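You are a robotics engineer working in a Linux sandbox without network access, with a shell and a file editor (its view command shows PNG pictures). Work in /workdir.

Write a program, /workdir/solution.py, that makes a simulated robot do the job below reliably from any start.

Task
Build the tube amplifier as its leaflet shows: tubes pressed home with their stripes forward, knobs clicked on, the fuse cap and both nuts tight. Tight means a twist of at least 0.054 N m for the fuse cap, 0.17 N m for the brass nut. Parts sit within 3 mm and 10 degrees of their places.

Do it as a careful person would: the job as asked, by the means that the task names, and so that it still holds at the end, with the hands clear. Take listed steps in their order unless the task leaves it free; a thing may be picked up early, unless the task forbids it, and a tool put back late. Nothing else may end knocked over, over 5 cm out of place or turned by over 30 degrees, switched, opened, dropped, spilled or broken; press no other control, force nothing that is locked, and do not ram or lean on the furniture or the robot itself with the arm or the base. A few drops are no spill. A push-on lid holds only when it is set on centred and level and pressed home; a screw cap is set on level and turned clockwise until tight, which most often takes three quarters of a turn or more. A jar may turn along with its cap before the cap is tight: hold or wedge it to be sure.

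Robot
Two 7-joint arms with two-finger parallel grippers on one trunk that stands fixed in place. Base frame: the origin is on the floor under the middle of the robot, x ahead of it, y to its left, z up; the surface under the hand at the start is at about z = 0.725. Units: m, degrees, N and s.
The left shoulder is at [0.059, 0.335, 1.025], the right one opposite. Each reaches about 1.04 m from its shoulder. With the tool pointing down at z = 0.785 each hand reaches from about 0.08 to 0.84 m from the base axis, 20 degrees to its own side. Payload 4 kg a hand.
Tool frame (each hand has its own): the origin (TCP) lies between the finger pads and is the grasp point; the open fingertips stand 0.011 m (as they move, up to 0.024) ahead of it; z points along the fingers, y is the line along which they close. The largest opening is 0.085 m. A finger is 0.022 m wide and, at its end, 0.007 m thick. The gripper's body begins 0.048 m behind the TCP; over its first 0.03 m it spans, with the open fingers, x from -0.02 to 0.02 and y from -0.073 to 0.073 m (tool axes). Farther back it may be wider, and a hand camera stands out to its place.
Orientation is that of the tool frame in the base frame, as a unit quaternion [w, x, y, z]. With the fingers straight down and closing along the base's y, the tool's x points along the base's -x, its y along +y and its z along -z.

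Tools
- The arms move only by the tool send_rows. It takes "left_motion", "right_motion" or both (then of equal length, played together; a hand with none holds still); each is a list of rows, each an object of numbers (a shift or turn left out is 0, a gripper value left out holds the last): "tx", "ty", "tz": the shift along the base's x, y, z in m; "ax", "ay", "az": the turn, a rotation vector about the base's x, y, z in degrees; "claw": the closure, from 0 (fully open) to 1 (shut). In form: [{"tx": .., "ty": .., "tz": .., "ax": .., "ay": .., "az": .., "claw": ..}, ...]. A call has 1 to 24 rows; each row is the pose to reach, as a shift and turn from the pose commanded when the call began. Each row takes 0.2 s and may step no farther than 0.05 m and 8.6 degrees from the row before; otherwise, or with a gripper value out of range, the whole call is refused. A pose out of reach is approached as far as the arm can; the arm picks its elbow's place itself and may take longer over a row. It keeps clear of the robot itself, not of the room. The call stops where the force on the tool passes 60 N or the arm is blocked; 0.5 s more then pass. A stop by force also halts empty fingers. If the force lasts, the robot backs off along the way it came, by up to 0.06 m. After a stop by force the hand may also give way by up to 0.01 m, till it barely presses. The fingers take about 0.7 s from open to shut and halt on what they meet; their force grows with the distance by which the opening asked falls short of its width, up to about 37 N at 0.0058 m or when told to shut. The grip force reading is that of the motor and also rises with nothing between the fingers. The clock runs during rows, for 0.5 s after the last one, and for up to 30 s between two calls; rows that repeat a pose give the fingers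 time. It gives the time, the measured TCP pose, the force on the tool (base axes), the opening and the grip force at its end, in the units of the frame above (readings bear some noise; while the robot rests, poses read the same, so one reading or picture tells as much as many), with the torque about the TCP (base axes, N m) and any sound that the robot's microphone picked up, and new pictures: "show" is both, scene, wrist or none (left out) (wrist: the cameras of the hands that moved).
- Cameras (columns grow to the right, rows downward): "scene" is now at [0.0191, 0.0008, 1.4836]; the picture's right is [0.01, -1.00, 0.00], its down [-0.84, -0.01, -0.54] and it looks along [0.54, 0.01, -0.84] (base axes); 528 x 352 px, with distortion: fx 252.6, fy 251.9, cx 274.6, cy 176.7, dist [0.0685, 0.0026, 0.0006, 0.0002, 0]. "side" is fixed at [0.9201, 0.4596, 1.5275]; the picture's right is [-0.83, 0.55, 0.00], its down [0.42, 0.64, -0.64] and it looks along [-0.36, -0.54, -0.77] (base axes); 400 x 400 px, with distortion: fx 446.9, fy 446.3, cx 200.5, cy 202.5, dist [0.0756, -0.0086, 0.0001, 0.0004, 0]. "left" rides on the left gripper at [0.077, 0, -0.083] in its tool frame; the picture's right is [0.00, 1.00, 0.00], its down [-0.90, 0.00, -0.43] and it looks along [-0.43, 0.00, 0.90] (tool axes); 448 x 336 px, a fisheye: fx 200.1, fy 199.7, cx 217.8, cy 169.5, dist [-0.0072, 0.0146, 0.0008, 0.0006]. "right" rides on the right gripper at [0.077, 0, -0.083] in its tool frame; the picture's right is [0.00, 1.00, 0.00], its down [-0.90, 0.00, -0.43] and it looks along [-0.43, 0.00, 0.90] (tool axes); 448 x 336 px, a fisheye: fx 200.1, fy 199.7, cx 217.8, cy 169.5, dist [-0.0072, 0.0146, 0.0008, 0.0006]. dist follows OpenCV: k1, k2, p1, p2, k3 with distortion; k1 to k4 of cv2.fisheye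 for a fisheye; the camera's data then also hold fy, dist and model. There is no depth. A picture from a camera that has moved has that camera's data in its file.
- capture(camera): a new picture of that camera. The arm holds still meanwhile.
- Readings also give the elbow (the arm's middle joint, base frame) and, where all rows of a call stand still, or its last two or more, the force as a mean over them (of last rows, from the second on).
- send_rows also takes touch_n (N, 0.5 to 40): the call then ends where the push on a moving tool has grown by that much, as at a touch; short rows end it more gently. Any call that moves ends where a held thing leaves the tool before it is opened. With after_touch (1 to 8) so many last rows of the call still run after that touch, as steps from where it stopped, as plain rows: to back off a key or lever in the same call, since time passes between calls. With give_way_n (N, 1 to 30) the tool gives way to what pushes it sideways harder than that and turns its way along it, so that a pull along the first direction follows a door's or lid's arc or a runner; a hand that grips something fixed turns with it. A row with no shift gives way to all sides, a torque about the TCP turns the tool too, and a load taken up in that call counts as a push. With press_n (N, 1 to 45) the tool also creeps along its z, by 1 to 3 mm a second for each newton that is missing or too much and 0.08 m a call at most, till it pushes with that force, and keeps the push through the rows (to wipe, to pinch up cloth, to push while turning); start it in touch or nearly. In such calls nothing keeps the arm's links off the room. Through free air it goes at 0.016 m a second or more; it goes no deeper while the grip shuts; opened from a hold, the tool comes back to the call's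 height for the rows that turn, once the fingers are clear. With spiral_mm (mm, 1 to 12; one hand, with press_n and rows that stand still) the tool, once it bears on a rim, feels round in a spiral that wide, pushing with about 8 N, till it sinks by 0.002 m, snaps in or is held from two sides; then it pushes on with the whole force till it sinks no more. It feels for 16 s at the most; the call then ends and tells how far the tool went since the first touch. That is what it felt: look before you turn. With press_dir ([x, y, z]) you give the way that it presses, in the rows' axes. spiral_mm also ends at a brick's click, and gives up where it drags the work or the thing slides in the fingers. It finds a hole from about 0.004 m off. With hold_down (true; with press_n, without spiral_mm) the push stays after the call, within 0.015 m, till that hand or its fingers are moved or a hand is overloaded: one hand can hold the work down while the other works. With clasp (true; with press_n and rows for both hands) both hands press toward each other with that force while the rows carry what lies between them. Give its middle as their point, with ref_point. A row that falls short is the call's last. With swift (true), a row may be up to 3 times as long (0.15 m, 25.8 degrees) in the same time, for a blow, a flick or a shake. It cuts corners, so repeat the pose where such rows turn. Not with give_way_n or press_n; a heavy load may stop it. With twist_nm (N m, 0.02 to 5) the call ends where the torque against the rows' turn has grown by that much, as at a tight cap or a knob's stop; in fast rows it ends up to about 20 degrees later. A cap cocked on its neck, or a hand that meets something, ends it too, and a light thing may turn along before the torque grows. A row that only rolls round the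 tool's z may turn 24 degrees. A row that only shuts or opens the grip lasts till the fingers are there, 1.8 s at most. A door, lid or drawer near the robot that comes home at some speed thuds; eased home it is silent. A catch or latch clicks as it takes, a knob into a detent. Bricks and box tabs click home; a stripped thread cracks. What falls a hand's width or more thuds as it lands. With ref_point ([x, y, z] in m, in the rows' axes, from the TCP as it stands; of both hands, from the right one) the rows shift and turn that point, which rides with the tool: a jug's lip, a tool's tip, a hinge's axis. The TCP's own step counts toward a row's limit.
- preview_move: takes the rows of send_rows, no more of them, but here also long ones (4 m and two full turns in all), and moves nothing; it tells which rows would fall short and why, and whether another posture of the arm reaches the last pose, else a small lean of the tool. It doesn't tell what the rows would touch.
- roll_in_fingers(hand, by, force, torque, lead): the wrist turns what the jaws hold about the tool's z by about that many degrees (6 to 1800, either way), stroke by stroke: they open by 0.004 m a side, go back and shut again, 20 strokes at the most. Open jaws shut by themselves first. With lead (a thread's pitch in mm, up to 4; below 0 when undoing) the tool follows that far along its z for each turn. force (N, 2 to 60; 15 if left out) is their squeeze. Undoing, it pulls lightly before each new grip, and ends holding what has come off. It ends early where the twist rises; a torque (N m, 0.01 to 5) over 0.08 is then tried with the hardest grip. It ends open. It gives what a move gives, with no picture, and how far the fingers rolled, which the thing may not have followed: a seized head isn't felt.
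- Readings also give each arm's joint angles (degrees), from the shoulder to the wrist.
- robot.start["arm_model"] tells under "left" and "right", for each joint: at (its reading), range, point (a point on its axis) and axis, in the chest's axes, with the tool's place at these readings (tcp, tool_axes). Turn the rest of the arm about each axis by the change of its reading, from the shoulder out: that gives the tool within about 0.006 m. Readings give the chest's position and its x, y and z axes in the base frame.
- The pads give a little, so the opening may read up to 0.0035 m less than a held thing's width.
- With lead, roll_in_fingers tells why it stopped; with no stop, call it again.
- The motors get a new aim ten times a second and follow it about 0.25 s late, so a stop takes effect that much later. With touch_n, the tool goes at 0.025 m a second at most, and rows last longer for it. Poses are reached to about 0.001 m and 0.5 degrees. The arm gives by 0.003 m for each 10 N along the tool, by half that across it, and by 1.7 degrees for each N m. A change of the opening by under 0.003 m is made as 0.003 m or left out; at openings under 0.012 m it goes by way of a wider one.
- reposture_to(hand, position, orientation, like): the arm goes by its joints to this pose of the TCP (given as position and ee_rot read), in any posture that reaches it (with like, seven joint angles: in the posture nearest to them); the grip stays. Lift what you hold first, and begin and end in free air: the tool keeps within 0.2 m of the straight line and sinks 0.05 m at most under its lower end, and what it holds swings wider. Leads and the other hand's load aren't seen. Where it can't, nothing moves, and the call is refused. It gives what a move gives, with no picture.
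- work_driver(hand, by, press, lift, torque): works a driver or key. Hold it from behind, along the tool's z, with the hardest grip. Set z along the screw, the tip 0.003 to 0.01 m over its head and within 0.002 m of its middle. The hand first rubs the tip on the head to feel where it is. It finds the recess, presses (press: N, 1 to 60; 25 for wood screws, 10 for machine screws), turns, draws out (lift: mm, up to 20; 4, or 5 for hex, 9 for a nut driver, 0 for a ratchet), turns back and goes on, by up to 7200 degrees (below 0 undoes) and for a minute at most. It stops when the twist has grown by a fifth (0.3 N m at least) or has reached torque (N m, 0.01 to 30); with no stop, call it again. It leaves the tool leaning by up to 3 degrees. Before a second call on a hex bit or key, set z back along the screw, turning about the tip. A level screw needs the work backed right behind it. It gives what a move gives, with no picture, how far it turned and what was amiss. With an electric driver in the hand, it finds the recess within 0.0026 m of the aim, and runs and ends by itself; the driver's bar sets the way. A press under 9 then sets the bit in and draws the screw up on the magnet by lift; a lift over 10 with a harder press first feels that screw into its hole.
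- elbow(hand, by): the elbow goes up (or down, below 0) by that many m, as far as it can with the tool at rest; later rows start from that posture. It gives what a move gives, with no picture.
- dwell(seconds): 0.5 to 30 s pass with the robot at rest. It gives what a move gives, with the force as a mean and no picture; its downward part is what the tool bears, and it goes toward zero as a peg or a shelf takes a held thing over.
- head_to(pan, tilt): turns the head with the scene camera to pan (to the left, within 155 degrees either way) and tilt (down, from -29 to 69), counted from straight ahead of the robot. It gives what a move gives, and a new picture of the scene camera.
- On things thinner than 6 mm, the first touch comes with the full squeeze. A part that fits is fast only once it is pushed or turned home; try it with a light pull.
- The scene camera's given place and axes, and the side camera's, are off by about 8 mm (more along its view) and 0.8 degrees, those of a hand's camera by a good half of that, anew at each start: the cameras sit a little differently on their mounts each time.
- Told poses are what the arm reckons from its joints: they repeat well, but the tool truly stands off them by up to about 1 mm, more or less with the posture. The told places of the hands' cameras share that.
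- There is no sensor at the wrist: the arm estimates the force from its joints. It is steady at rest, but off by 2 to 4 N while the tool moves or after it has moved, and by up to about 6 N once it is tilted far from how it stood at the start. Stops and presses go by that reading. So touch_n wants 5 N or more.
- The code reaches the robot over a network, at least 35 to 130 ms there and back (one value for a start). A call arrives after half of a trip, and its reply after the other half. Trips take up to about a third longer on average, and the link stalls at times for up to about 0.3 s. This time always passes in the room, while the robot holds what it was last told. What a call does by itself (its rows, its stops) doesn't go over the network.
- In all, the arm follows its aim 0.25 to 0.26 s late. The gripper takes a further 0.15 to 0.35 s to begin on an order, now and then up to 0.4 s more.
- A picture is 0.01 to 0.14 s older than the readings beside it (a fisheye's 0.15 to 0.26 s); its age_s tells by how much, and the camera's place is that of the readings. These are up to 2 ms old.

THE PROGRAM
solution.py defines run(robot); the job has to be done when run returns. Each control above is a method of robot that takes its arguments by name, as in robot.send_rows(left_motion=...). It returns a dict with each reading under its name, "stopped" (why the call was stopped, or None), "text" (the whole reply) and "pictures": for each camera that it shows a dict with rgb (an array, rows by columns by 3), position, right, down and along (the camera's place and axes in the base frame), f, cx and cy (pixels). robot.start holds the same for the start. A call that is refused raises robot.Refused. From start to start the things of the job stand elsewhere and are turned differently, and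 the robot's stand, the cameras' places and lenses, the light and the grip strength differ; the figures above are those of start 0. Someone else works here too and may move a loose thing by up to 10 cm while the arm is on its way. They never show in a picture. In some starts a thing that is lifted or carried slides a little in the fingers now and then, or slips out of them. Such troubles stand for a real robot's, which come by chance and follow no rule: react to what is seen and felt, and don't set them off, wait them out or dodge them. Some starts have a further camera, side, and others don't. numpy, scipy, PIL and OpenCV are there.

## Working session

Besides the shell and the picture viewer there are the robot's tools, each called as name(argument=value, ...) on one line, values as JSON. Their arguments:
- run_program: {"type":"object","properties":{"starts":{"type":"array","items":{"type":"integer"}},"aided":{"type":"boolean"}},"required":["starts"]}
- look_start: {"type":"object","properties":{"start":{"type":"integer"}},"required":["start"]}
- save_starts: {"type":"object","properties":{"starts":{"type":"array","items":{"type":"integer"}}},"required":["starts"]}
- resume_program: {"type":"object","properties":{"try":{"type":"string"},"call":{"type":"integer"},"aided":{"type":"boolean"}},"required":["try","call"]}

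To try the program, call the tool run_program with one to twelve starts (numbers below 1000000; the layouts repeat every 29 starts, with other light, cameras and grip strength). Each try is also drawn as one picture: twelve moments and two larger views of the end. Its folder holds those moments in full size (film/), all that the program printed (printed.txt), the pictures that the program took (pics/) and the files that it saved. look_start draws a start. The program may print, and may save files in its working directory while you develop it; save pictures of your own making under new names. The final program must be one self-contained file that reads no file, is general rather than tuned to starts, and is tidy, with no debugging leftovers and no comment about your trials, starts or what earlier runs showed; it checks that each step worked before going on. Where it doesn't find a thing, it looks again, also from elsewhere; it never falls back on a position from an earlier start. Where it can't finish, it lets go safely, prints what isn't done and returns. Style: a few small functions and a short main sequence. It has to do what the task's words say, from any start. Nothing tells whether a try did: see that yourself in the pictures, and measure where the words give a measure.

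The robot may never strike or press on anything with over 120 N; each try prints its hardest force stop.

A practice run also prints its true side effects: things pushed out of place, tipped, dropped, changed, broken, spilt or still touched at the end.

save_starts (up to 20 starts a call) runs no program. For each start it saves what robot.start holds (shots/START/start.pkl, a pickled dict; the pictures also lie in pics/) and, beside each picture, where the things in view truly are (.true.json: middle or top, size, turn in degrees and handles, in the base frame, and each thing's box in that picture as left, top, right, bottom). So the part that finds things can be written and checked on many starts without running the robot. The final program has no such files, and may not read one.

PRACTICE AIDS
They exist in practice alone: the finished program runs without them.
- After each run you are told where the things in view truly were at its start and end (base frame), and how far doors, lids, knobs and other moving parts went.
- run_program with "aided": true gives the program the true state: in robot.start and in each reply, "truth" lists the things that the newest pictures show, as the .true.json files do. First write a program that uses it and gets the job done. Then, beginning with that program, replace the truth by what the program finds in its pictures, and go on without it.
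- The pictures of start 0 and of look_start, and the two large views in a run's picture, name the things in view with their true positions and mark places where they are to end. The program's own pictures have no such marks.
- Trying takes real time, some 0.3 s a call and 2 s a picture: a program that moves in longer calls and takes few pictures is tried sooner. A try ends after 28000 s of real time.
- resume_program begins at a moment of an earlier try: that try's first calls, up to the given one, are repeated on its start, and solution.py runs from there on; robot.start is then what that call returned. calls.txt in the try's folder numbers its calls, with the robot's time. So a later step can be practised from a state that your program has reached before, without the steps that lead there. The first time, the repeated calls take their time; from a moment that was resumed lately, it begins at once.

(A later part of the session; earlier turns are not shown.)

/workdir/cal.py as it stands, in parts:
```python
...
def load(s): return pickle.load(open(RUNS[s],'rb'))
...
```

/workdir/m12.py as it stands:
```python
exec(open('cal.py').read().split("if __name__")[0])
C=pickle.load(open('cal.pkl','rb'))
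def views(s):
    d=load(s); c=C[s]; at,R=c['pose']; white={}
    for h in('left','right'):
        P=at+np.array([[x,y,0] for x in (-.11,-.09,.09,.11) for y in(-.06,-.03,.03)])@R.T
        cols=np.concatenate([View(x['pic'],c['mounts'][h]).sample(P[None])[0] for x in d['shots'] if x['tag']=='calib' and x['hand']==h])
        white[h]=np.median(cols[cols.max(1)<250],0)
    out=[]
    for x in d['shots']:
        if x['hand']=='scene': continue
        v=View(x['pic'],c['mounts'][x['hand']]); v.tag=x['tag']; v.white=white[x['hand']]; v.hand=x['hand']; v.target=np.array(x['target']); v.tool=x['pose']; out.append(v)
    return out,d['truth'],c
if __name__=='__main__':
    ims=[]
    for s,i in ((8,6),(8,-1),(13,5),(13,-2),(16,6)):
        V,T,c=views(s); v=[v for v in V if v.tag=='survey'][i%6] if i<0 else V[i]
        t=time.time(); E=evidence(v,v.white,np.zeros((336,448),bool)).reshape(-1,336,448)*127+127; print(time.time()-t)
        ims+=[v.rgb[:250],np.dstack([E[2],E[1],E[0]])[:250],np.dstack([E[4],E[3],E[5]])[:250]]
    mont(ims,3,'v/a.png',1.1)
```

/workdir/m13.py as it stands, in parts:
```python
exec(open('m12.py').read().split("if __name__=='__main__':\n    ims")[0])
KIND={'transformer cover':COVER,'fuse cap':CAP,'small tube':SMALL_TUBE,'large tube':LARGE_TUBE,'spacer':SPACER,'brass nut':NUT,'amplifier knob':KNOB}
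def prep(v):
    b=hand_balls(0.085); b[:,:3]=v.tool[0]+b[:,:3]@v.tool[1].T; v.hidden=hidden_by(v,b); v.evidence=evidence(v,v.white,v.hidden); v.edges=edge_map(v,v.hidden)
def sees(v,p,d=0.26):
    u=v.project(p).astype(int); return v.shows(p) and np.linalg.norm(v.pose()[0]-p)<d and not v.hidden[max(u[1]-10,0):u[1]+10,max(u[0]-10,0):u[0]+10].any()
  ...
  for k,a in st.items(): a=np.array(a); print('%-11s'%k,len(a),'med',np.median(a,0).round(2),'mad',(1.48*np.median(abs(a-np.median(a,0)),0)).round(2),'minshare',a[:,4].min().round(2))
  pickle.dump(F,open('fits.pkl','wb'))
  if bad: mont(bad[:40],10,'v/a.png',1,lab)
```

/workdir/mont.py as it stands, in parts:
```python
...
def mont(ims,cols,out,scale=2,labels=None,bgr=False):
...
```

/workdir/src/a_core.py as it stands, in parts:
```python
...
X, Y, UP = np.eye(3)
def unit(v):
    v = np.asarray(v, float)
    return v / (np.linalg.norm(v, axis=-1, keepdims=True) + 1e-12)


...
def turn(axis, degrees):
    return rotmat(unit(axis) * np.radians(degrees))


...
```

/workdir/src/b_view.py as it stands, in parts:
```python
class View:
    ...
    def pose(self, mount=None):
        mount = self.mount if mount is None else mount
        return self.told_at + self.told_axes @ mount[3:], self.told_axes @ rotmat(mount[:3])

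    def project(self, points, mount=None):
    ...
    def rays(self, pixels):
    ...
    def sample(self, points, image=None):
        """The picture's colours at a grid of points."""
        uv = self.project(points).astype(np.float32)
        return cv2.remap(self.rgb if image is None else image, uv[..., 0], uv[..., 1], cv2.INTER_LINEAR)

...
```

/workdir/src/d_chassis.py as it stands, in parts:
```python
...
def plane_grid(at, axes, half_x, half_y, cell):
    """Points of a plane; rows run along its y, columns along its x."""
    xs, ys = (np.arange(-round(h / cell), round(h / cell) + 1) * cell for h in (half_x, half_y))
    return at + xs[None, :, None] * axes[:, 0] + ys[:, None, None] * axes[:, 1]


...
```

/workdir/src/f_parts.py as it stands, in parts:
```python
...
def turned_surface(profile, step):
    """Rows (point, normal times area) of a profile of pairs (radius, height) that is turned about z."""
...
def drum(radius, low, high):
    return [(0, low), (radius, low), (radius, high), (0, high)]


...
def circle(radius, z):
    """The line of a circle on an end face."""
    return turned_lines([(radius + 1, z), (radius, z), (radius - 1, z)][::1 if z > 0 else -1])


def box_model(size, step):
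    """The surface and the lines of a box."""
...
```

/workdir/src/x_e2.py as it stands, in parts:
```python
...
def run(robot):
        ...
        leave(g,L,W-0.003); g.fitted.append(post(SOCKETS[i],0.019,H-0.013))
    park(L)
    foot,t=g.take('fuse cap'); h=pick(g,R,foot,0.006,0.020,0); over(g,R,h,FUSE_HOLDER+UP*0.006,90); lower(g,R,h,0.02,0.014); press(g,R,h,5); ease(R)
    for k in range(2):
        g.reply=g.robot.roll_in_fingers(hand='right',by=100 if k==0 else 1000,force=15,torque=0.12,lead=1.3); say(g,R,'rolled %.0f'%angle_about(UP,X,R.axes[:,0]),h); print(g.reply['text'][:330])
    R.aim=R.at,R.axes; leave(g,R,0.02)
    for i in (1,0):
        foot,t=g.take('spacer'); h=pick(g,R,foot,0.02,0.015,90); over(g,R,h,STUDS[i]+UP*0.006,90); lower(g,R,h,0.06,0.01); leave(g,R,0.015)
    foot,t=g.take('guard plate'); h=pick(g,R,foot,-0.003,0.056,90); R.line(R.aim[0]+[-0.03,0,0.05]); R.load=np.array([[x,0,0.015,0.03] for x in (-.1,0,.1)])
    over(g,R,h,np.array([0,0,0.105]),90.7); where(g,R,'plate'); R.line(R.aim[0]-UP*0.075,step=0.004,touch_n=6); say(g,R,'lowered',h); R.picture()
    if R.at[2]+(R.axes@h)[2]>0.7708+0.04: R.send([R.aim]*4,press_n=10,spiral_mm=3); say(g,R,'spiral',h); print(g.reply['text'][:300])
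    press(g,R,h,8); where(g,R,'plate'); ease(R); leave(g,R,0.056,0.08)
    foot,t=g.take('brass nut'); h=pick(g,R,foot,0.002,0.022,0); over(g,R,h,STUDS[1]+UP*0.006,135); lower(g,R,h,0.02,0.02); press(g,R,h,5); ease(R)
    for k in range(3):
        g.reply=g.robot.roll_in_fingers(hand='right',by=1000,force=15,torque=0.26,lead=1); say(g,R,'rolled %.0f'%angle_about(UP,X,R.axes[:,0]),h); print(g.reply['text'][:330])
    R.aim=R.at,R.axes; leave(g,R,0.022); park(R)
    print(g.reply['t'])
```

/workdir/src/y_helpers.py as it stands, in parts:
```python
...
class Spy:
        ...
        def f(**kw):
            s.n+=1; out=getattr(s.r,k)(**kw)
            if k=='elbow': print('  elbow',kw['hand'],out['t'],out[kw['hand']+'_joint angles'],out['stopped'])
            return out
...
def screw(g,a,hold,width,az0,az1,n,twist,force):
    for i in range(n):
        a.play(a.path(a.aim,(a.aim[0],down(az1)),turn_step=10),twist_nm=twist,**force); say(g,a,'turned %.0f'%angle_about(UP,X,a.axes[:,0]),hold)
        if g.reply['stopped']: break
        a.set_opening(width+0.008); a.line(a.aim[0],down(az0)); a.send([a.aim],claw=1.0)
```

View /workdir/runs/018_start13/film.png

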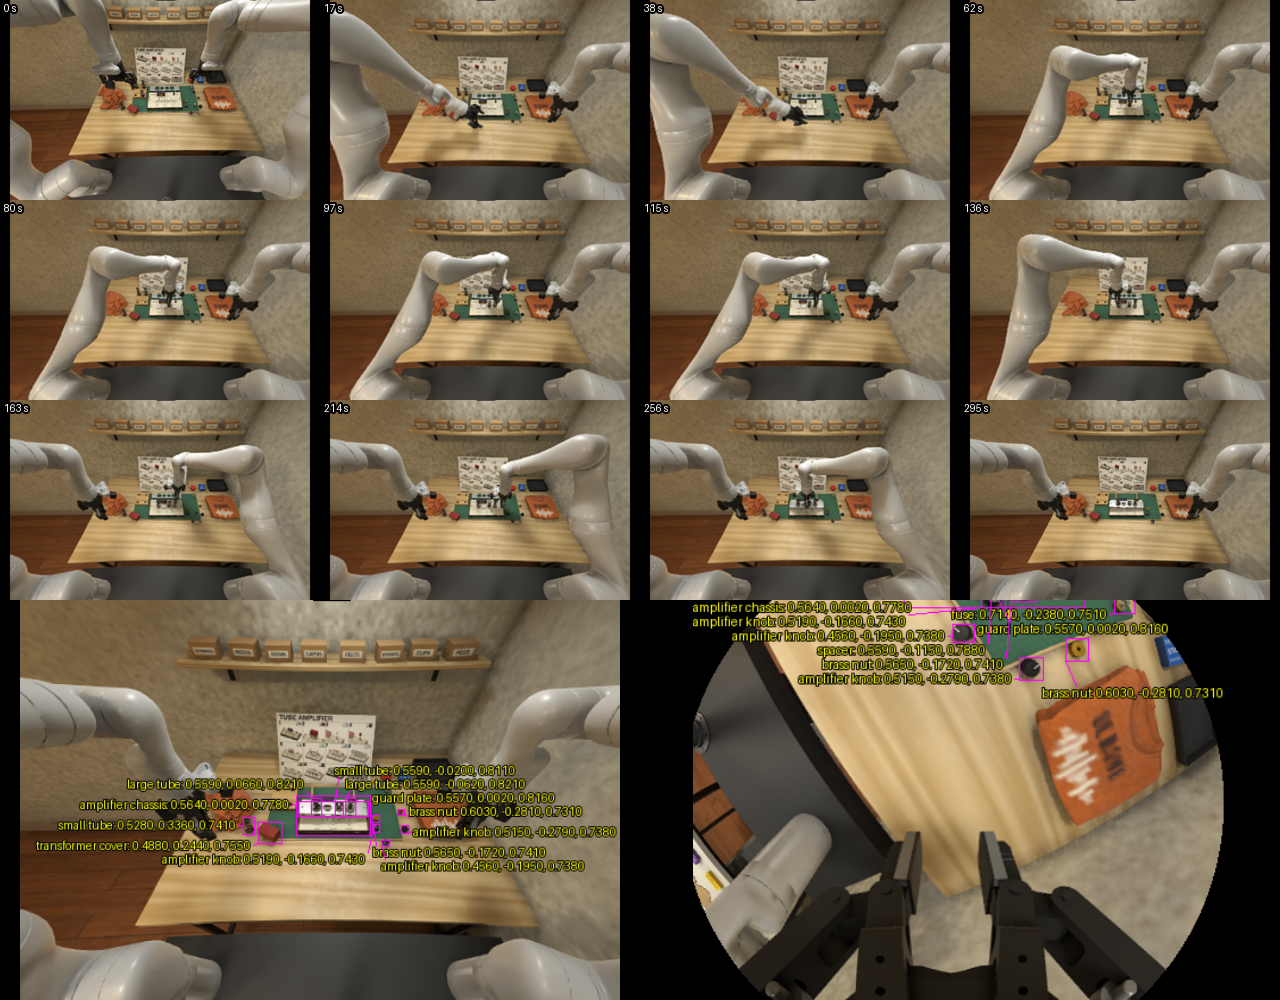

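```bash
cd /workdir
cat > m17.py <<'E'
exec(open('m13.py').read().split("if __name__=='__main__':\n  F")[0])
F=pickle.load(open('fits.pkl','rb')); D={}
def feat(v,P):
    c=v.sample(P[None].astype(np.float32),cv2.GaussianBlur(v.rgb,(0,0),0.7))[0]+4; l=np.log(c/(v.white+4)); return np.c_[l[:,0]-l[:,1],l[:,2]-l[:,1],l[:,1],c[:,1]]
def side(r,a,b): return turned_surface([(r,a),(r,b)],3)
for s in C:
    V,T,c=views(s); [prep(v) for v in V]
    for (s2,p),(n,at,ax,t,idx) in F.items():
        if s2!=s or np.abs(at-p).max()>0.003: continue
        k=KIND[t['name']]; f=-k.height*500
        P={'cover':{'red':box_model([70,38,36],6)[0]},'small tube':{'brown':side(13,f+16,f+28),'anode':side(4,f+41,f+58),'top':side(7,f+68,f+73)},'large tube':{'base':side(13,f+16,f+28),'anode':side(4,f+42,f+78),'top':side(7,f+88,f+94),'pins':side(5,f+3,f+10)},'nut':{'brass':turned_surface(drum(9,-4,4),3)},'knob':{'knob':turned_surface(drum(9.5,-6,6),3)},'spacer':{'spacer':turned_surface(drum(5.5,-15,15),3)},'fuse cap':{'cap':side(8,-8,4),'orange':turned_surface([(4.5,10),(0,10)],2)}}[n]
        for name,S in P.items():
            for i in idx:
                v=V[i]; W=at+S[:,:3]@ax.T/1000; m=(unit(S[:,3:])@ax.T*unit(v.pose()[0]-W)).sum(1)>0.4
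                if m.any() and (t['tilt']>60 or name not in('anode','pins')): D.setdefault(name,[]).append(feat(v,W[m]))
    pl=[t for t in T if t['name']=='guard plate'][0]; R=turn(UP,pl['yaw']); M=np.r_[pl['centre'][:2],0]-turn(UP,pl['yaw']+90)@[.095,0,0]
    rng=np.random.default_rng(0)
    for v in V:
        W=np.array(pl['centre'])+np.array([[x,y,.0025] for x in(-.1,-.094,-.043,0,.043,.094,.1) for y in(-.022,.022)])@R.T
        if sees(v,np.array(pl['centre'])): D.setdefault('plate',[]).append(feat(v,W))
        for name,lo,hi,z in(('mat',(-.13,-.26),(.13,-.16),.735),('wood',(-.40,-.3),(-.27,.3),.725),('wood2',(-.13,-.33),(.13,-.28),.725),('rack',(0.03,.17),(.1,.26),.751)):
            W=M+np.c_[rng.uniform(lo,hi,(30,2)),np.full(30,z)]
            W=W[[sees(v,w,0.4) and all(np.linalg.norm((w-t['centre'])[:2])>0.035 for t in T) for w in W]]
            if len(W): D.setdefault(name,[]).append(feat(v,W))
for n,a in D.items():
    a=np.concatenate(a); D[n]=a; print('%-7s'%n,len(a),*[np.percentile(a[:,i],[3,16,50,84,97]).round(2) for i in range(3)])
pickle.dump(D,open('tones.pkl','wb'))
im=np.full((2,420,600,3),255,np.uint8); cols=[(0,0,255),(0,160,0),(255,0,0),(0,200,255),(255,0,255),(200,200,0),(0,0,0),(120,120,120),(0,100,200),(150,60,0)]
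for j,n in enumerate(['red','mat','anode','brass','brown','spacer','knob','wood','orange','plate']):
    a=D[n][np.random.default_rng(0).integers(0,len(D[n]),500)]
    for x in a: cv2.circle(im[0],(int(200+x[0]*300),int(60-x[1]*230)),1,cols[j],-1); cv2.circle(im[1],(int(200+x[0]*300),int(70-x[2]*110)),1,cols[j],-1)
    cv2.putText(im[0],n,(520,200+18*j),0,0.5,cols[j])
cv2.imwrite('v/a.png',np.hstack(im))
E
python m17.py
```

```text
red     3954 [0.43 0.59 0.75 0.86 1.  ] [-0.33 -0.1   0.01  0.05  0.1 ] [-2.17 -1.58 -1.16 -0.96 -0.73]
spacer  2080 [-0.54 -0.31 -0.03  0.05  0.13] [-0.27 -0.21  0.02  0.12  0.2 ] [-2.2  -1.47 -0.79 -0.14  0.22]
base    1471 [-0.04  0.    0.08  0.21  0.52] [-0.45 -0.28 -0.04  0.06  0.11] [-2.32 -2.07 -1.69 -1.12 -0.66]
anode   2147 [-0.12 -0.07 -0.02  0.04  0.09] [-0.13 -0.01  0.07  0.13  0.16] [-1.9  -1.67 -1.35 -1.02 -0.68]
top     1190 [-0.11 -0.05  0.04  0.13  0.35] [-0.29 -0.16 -0.05  0.08  0.15] [-1.82 -1.49 -1.17 -0.84 -0.32]
pins    225 [-0.05 -0.    0.06  0.16  0.6 ] [-0.47 -0.18 -0.02  0.07  0.12] [-2.49 -1.78 -1.22 -0.79 -0.44]
brown   2435 [0.11 0.26 0.4  0.49 0.59] [-0.47 -0.3  -0.16 -0.02  0.07] [-2.35 -1.76 -1.34 -0.98 -0.51]
brass   2532 [-0.08  0.12  0.24  0.3   0.48] [-1.58 -1.32 -1.02 -0.81 -0.14] [-2.24 -1.42 -0.74 -0.09  0.22]
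knob    4374 [-0.19 -0.06 -0.02  0.03  0.15] [-0.23 -0.05  0.06  0.12  0.19] [-2.71 -2.16 -1.46 -0.92 -0.44]
cap     394 [-0.23 -0.13 -0.02  0.06  0.16] [-0.28 -0.19 -0.04  0.11  0.19] [-2.88 -2.55 -2.08 -1.48 -1.05]
orange  435 [0.13 0.5  0.54 0.59 0.64] [-0.82 -0.68 -0.54 -0.46 -0.25] [-2.87 -1.12 -0.71 -0.53 -0.17]
mat     3810 [-0.53 -0.51 -0.48 -0.45 -0.39] [-0.19 -0.13 -0.11 -0.08 -0.  ] [-1.24 -0.92 -0.76 -0.55 -0.32]
wood    2120 [0.02 0.09 0.11 0.14 0.16] [-0.26 -0.23 -0.18 -0.14 -0.05] [-0.63 -0.36 -0.19 -0.03  0.17]
rack    5156 [0.09 0.14 0.16 0.19 0.23] [-0.36 -0.3  -0.26 -0.19 -0.11] [-0.97 -0.5  -0.32 -0.19  0.06]
wood2   5104 [0.07 0.09 0.12 0.15 0.19] [-0.3  -0.25 -0.19 -0.15 -0.1 ] [-0.98 -0.72 -0.4  -0.21  0.1 ]
plate   574 [-0.11 -0.06 -0.02  0.01  0.03] [-0.01  0.05  0.1   0.14  0.21] [-3.75 -0.58 -0.21  0.15  0.4 ]
```

View /workdir/v/a.png

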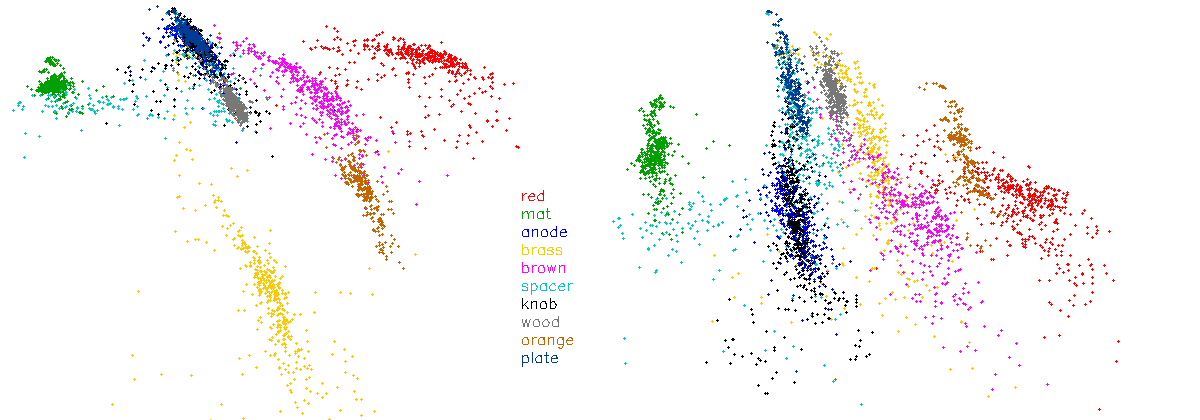

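```bash
cd /workdir; cat > m18.py <<'E'
exec(open('m13.py').read().split("if __name__=='__main__':\n  F")[0])
D=pickle.load(open('tones.pkl','rb')); cl=[]
for s in C:
    V,T,c=views(s)
    for v in V[5:8]+V[-8:]:
        if v.tag!='survey': continue
        c=cv2.GaussianBlur(v.rgb,(0,0),0.7)+4; l=np.log(c/(v.white+4)); f=np.dstack([l[...,0]-l[...,1],l[...,2]-l[...,1],l[...,1],c[...,1]])
        P=v.rays(np.indices((336,448))[::-1].transpose(1,2,0)); P=v.pose()[0]+P*((0.75-v.pose()[0][2])/np.minimum(P[...,2],-0.01))[...,None]
        m=cv2.erode(((f[...,0]>0.36)&(f[...,1]<-0.22)&(P[...,0]>.45)&(P[...,0]<.8)&(abs(P[...,1])<0.5)).astype(np.uint8),np.ones((15,15)))>0
        if m.sum(): cl.append(f[m][::40])
D['cloth']=np.concatenate(cl)
def em(a,k):
    x=a[:,:3]; o=np.argsort(x[:,2]); mu=np.array([x[i].mean(0) for i in np.array_split(o,k)]); sd=np.tile(x.std(0),(k,1)); w=np.ones(k)/k
    for _ in range(40):
        d=(((x[:,None]-mu)/sd)**2).sum(2); p=w*(1+d/12)**-7.5/sd.prod(1); p/=p.sum(1,keepdims=True); u=p*15/(12+d)
        w=p.mean(0); mu=(u[...,None]*x[:,None]).sum(0)/u.sum(0)[:,None]; sd=np.sqrt((u[...,None]*(x[:,None]-mu)**2).sum(0)/p.sum(0)[:,None])
    return [(round(a,2),tuple(np.r_[m,s].round(2).tolist())) for a,m,s in zip(w.tolist(),mu,sd)]
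for n,ks,k in (('mat',['mat'],2),('wood',['wood','wood2','rack'],3),('cloth',['cloth'],2),('black',['knob','base','anode','cap','top'],3),('plate',['plate'],2),('spacer',['spacer'],3),('brass',['brass'],3),('orange',['orange'],2),('red',['red'],3),('brown',['brown'],3)):
    print(n,em(np.concatenate([D[x] for x in ks]),k))
print([ (s,views(s)[0][0].white.round().tolist()) for s in list(C)[:14]])
E
python m18.py
```

```text
mat [(0.64, (-0.48, -0.11, -0.77, 0.02, 0.01, 0.1)), (0.36, (-0.47, -0.09, -0.7, 0.06, 0.06, 0.32))]
wood [(0.29, (0.18, -0.28, -0.47, 0.02, 0.03, 0.23)), (0.36, (0.14, -0.22, -0.37, 0.02, 0.03, 0.18)), (0.35, (0.1, -0.16, -0.21, 0.02, 0.03, 0.19))]
cloth [(0.29, (0.61, -0.52, -1.21, 0.03, 0.07, 0.19)), (0.71, (0.56, -0.42, -0.89, 0.03, 0.05, 0.14))]
black [(0.26, (0.07, -0.14, -1.98, 0.15, 0.11, 0.48)), (0.35, (0.02, 0.02, -1.51, 0.03, 0.04, 0.3)), (0.38, (-0.04, 0.11, -1.1, 0.03, 0.03, 0.33))]
plate [(0.45, (-0.0, 0.06, -0.6, 0.02, 0.04, 0.7)), (0.55, (-0.04, 0.12, -0.01, 0.02, 0.03, 0.21))]
spacer [(0.24, (-0.37, -0.19, -1.44, 0.14, 0.05, 0.24)), (0.25, (0.07, -0.12, -1.1, 0.05, 0.1, 0.5)), (0.5, (-0.03, 0.1, -0.36, 0.03, 0.05, 0.4))]
brass [(0.32, (0.3, -1.31, -1.46, 0.14, 0.21, 0.45)), (0.52, (0.23, -1.0, -0.62, 0.03, 0.09, 0.28)), (0.16, (0.05, -0.56, 0.08, 0.09, 0.31, 0.14))]
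orange [(0.42, (0.58, -0.66, -1.08, 0.05, 0.12, 0.27)), (0.58, (0.52, -0.51, -0.58, 0.03, 0.05, 0.16))]
red [(0.23, (0.86, -0.17, -1.74, 0.12, 0.12, 0.34)), (0.5, (0.77, 0.01, -1.18, 0.06, 0.03, 0.11)), (0.27, (0.57, 0.04, -0.93, 0.1, 0.06, 0.14))]
brown [(0.27, (0.49, -0.32, -1.82, 0.07, 0.09, 0.33)), (0.49, (0.4, -0.16, -1.34, 0.05, 0.06, 0.17)), (0.24, (0.23, 0.0, -0.89, 0.07, 0.05, 0.26))]
[(1, [191.0, 173.0, 149.0]), (2, [197.0, 182.0, 153.0]), (0, [188.0, 177.0, 147.0]), (10, [230.0, 217.0, 182.0]), (13, [222.0, 212.0, 183.0]), (16, [183.0, 171.0, 143.0]), (19, [211.0, 202.0, 178.0]), (20, [223.0, 201.0, 171.0]), (21, [187.0, 172.0, 146.0]), (23, [235.0, 213.0, 177.0]), (4, [224.0, 210.0, 179.0]), (5, [231.0, 216.0, 182.0]), (7, [226.0, 210.0, 176.0]), (8, [191.0, 165.0, 130.0])]
```

```bash
cd /workdir; cat > m19.py <<'E'
exec(open('m13.py').read().split("if __name__=='__main__':\n  F")[0])
ims=[]
for s in (2,8,23):
    V,T,c=views(s); pl=[t for t in T if t['name']=='guard plate'][0]; p=np.r_[pl['centre'][:2],.752]
    v=[v for v in V if v.tag=='guard plate'][0]
    g=plane_grid(p,turn(UP,pl['yaw']),0.16,0.05,0.0004); im=np.clip(v.sample(g)*220/v.white.max(),0,255).astype(np.uint8)[::-1].copy()
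    for x,r in((22,19),(64,21),(117,3.5)):
        cv2.circle(im,(int(400+x/.4),125),int(r/.4),(255,0,0),1)
    ims.append(im)
row=[]
for s in (2,8,23,0,5):
    V,T,c=views(s); v=[v for v in V if v.tag=='fuse'][-1]; row.append(cv2.resize(np.clip(cv2.getRectSubPix(v.rgb,(53,53),tuple(map(float,v.project(v.target))))*220/v.white.max(),0,255),(160,160),interpolation=cv2.INTER_CUBIC).clip(0,255))
mont(ims+[np.hstack(row)],1,'v/a.png',1)
E
python m19.py
```

```text
(no output)
```

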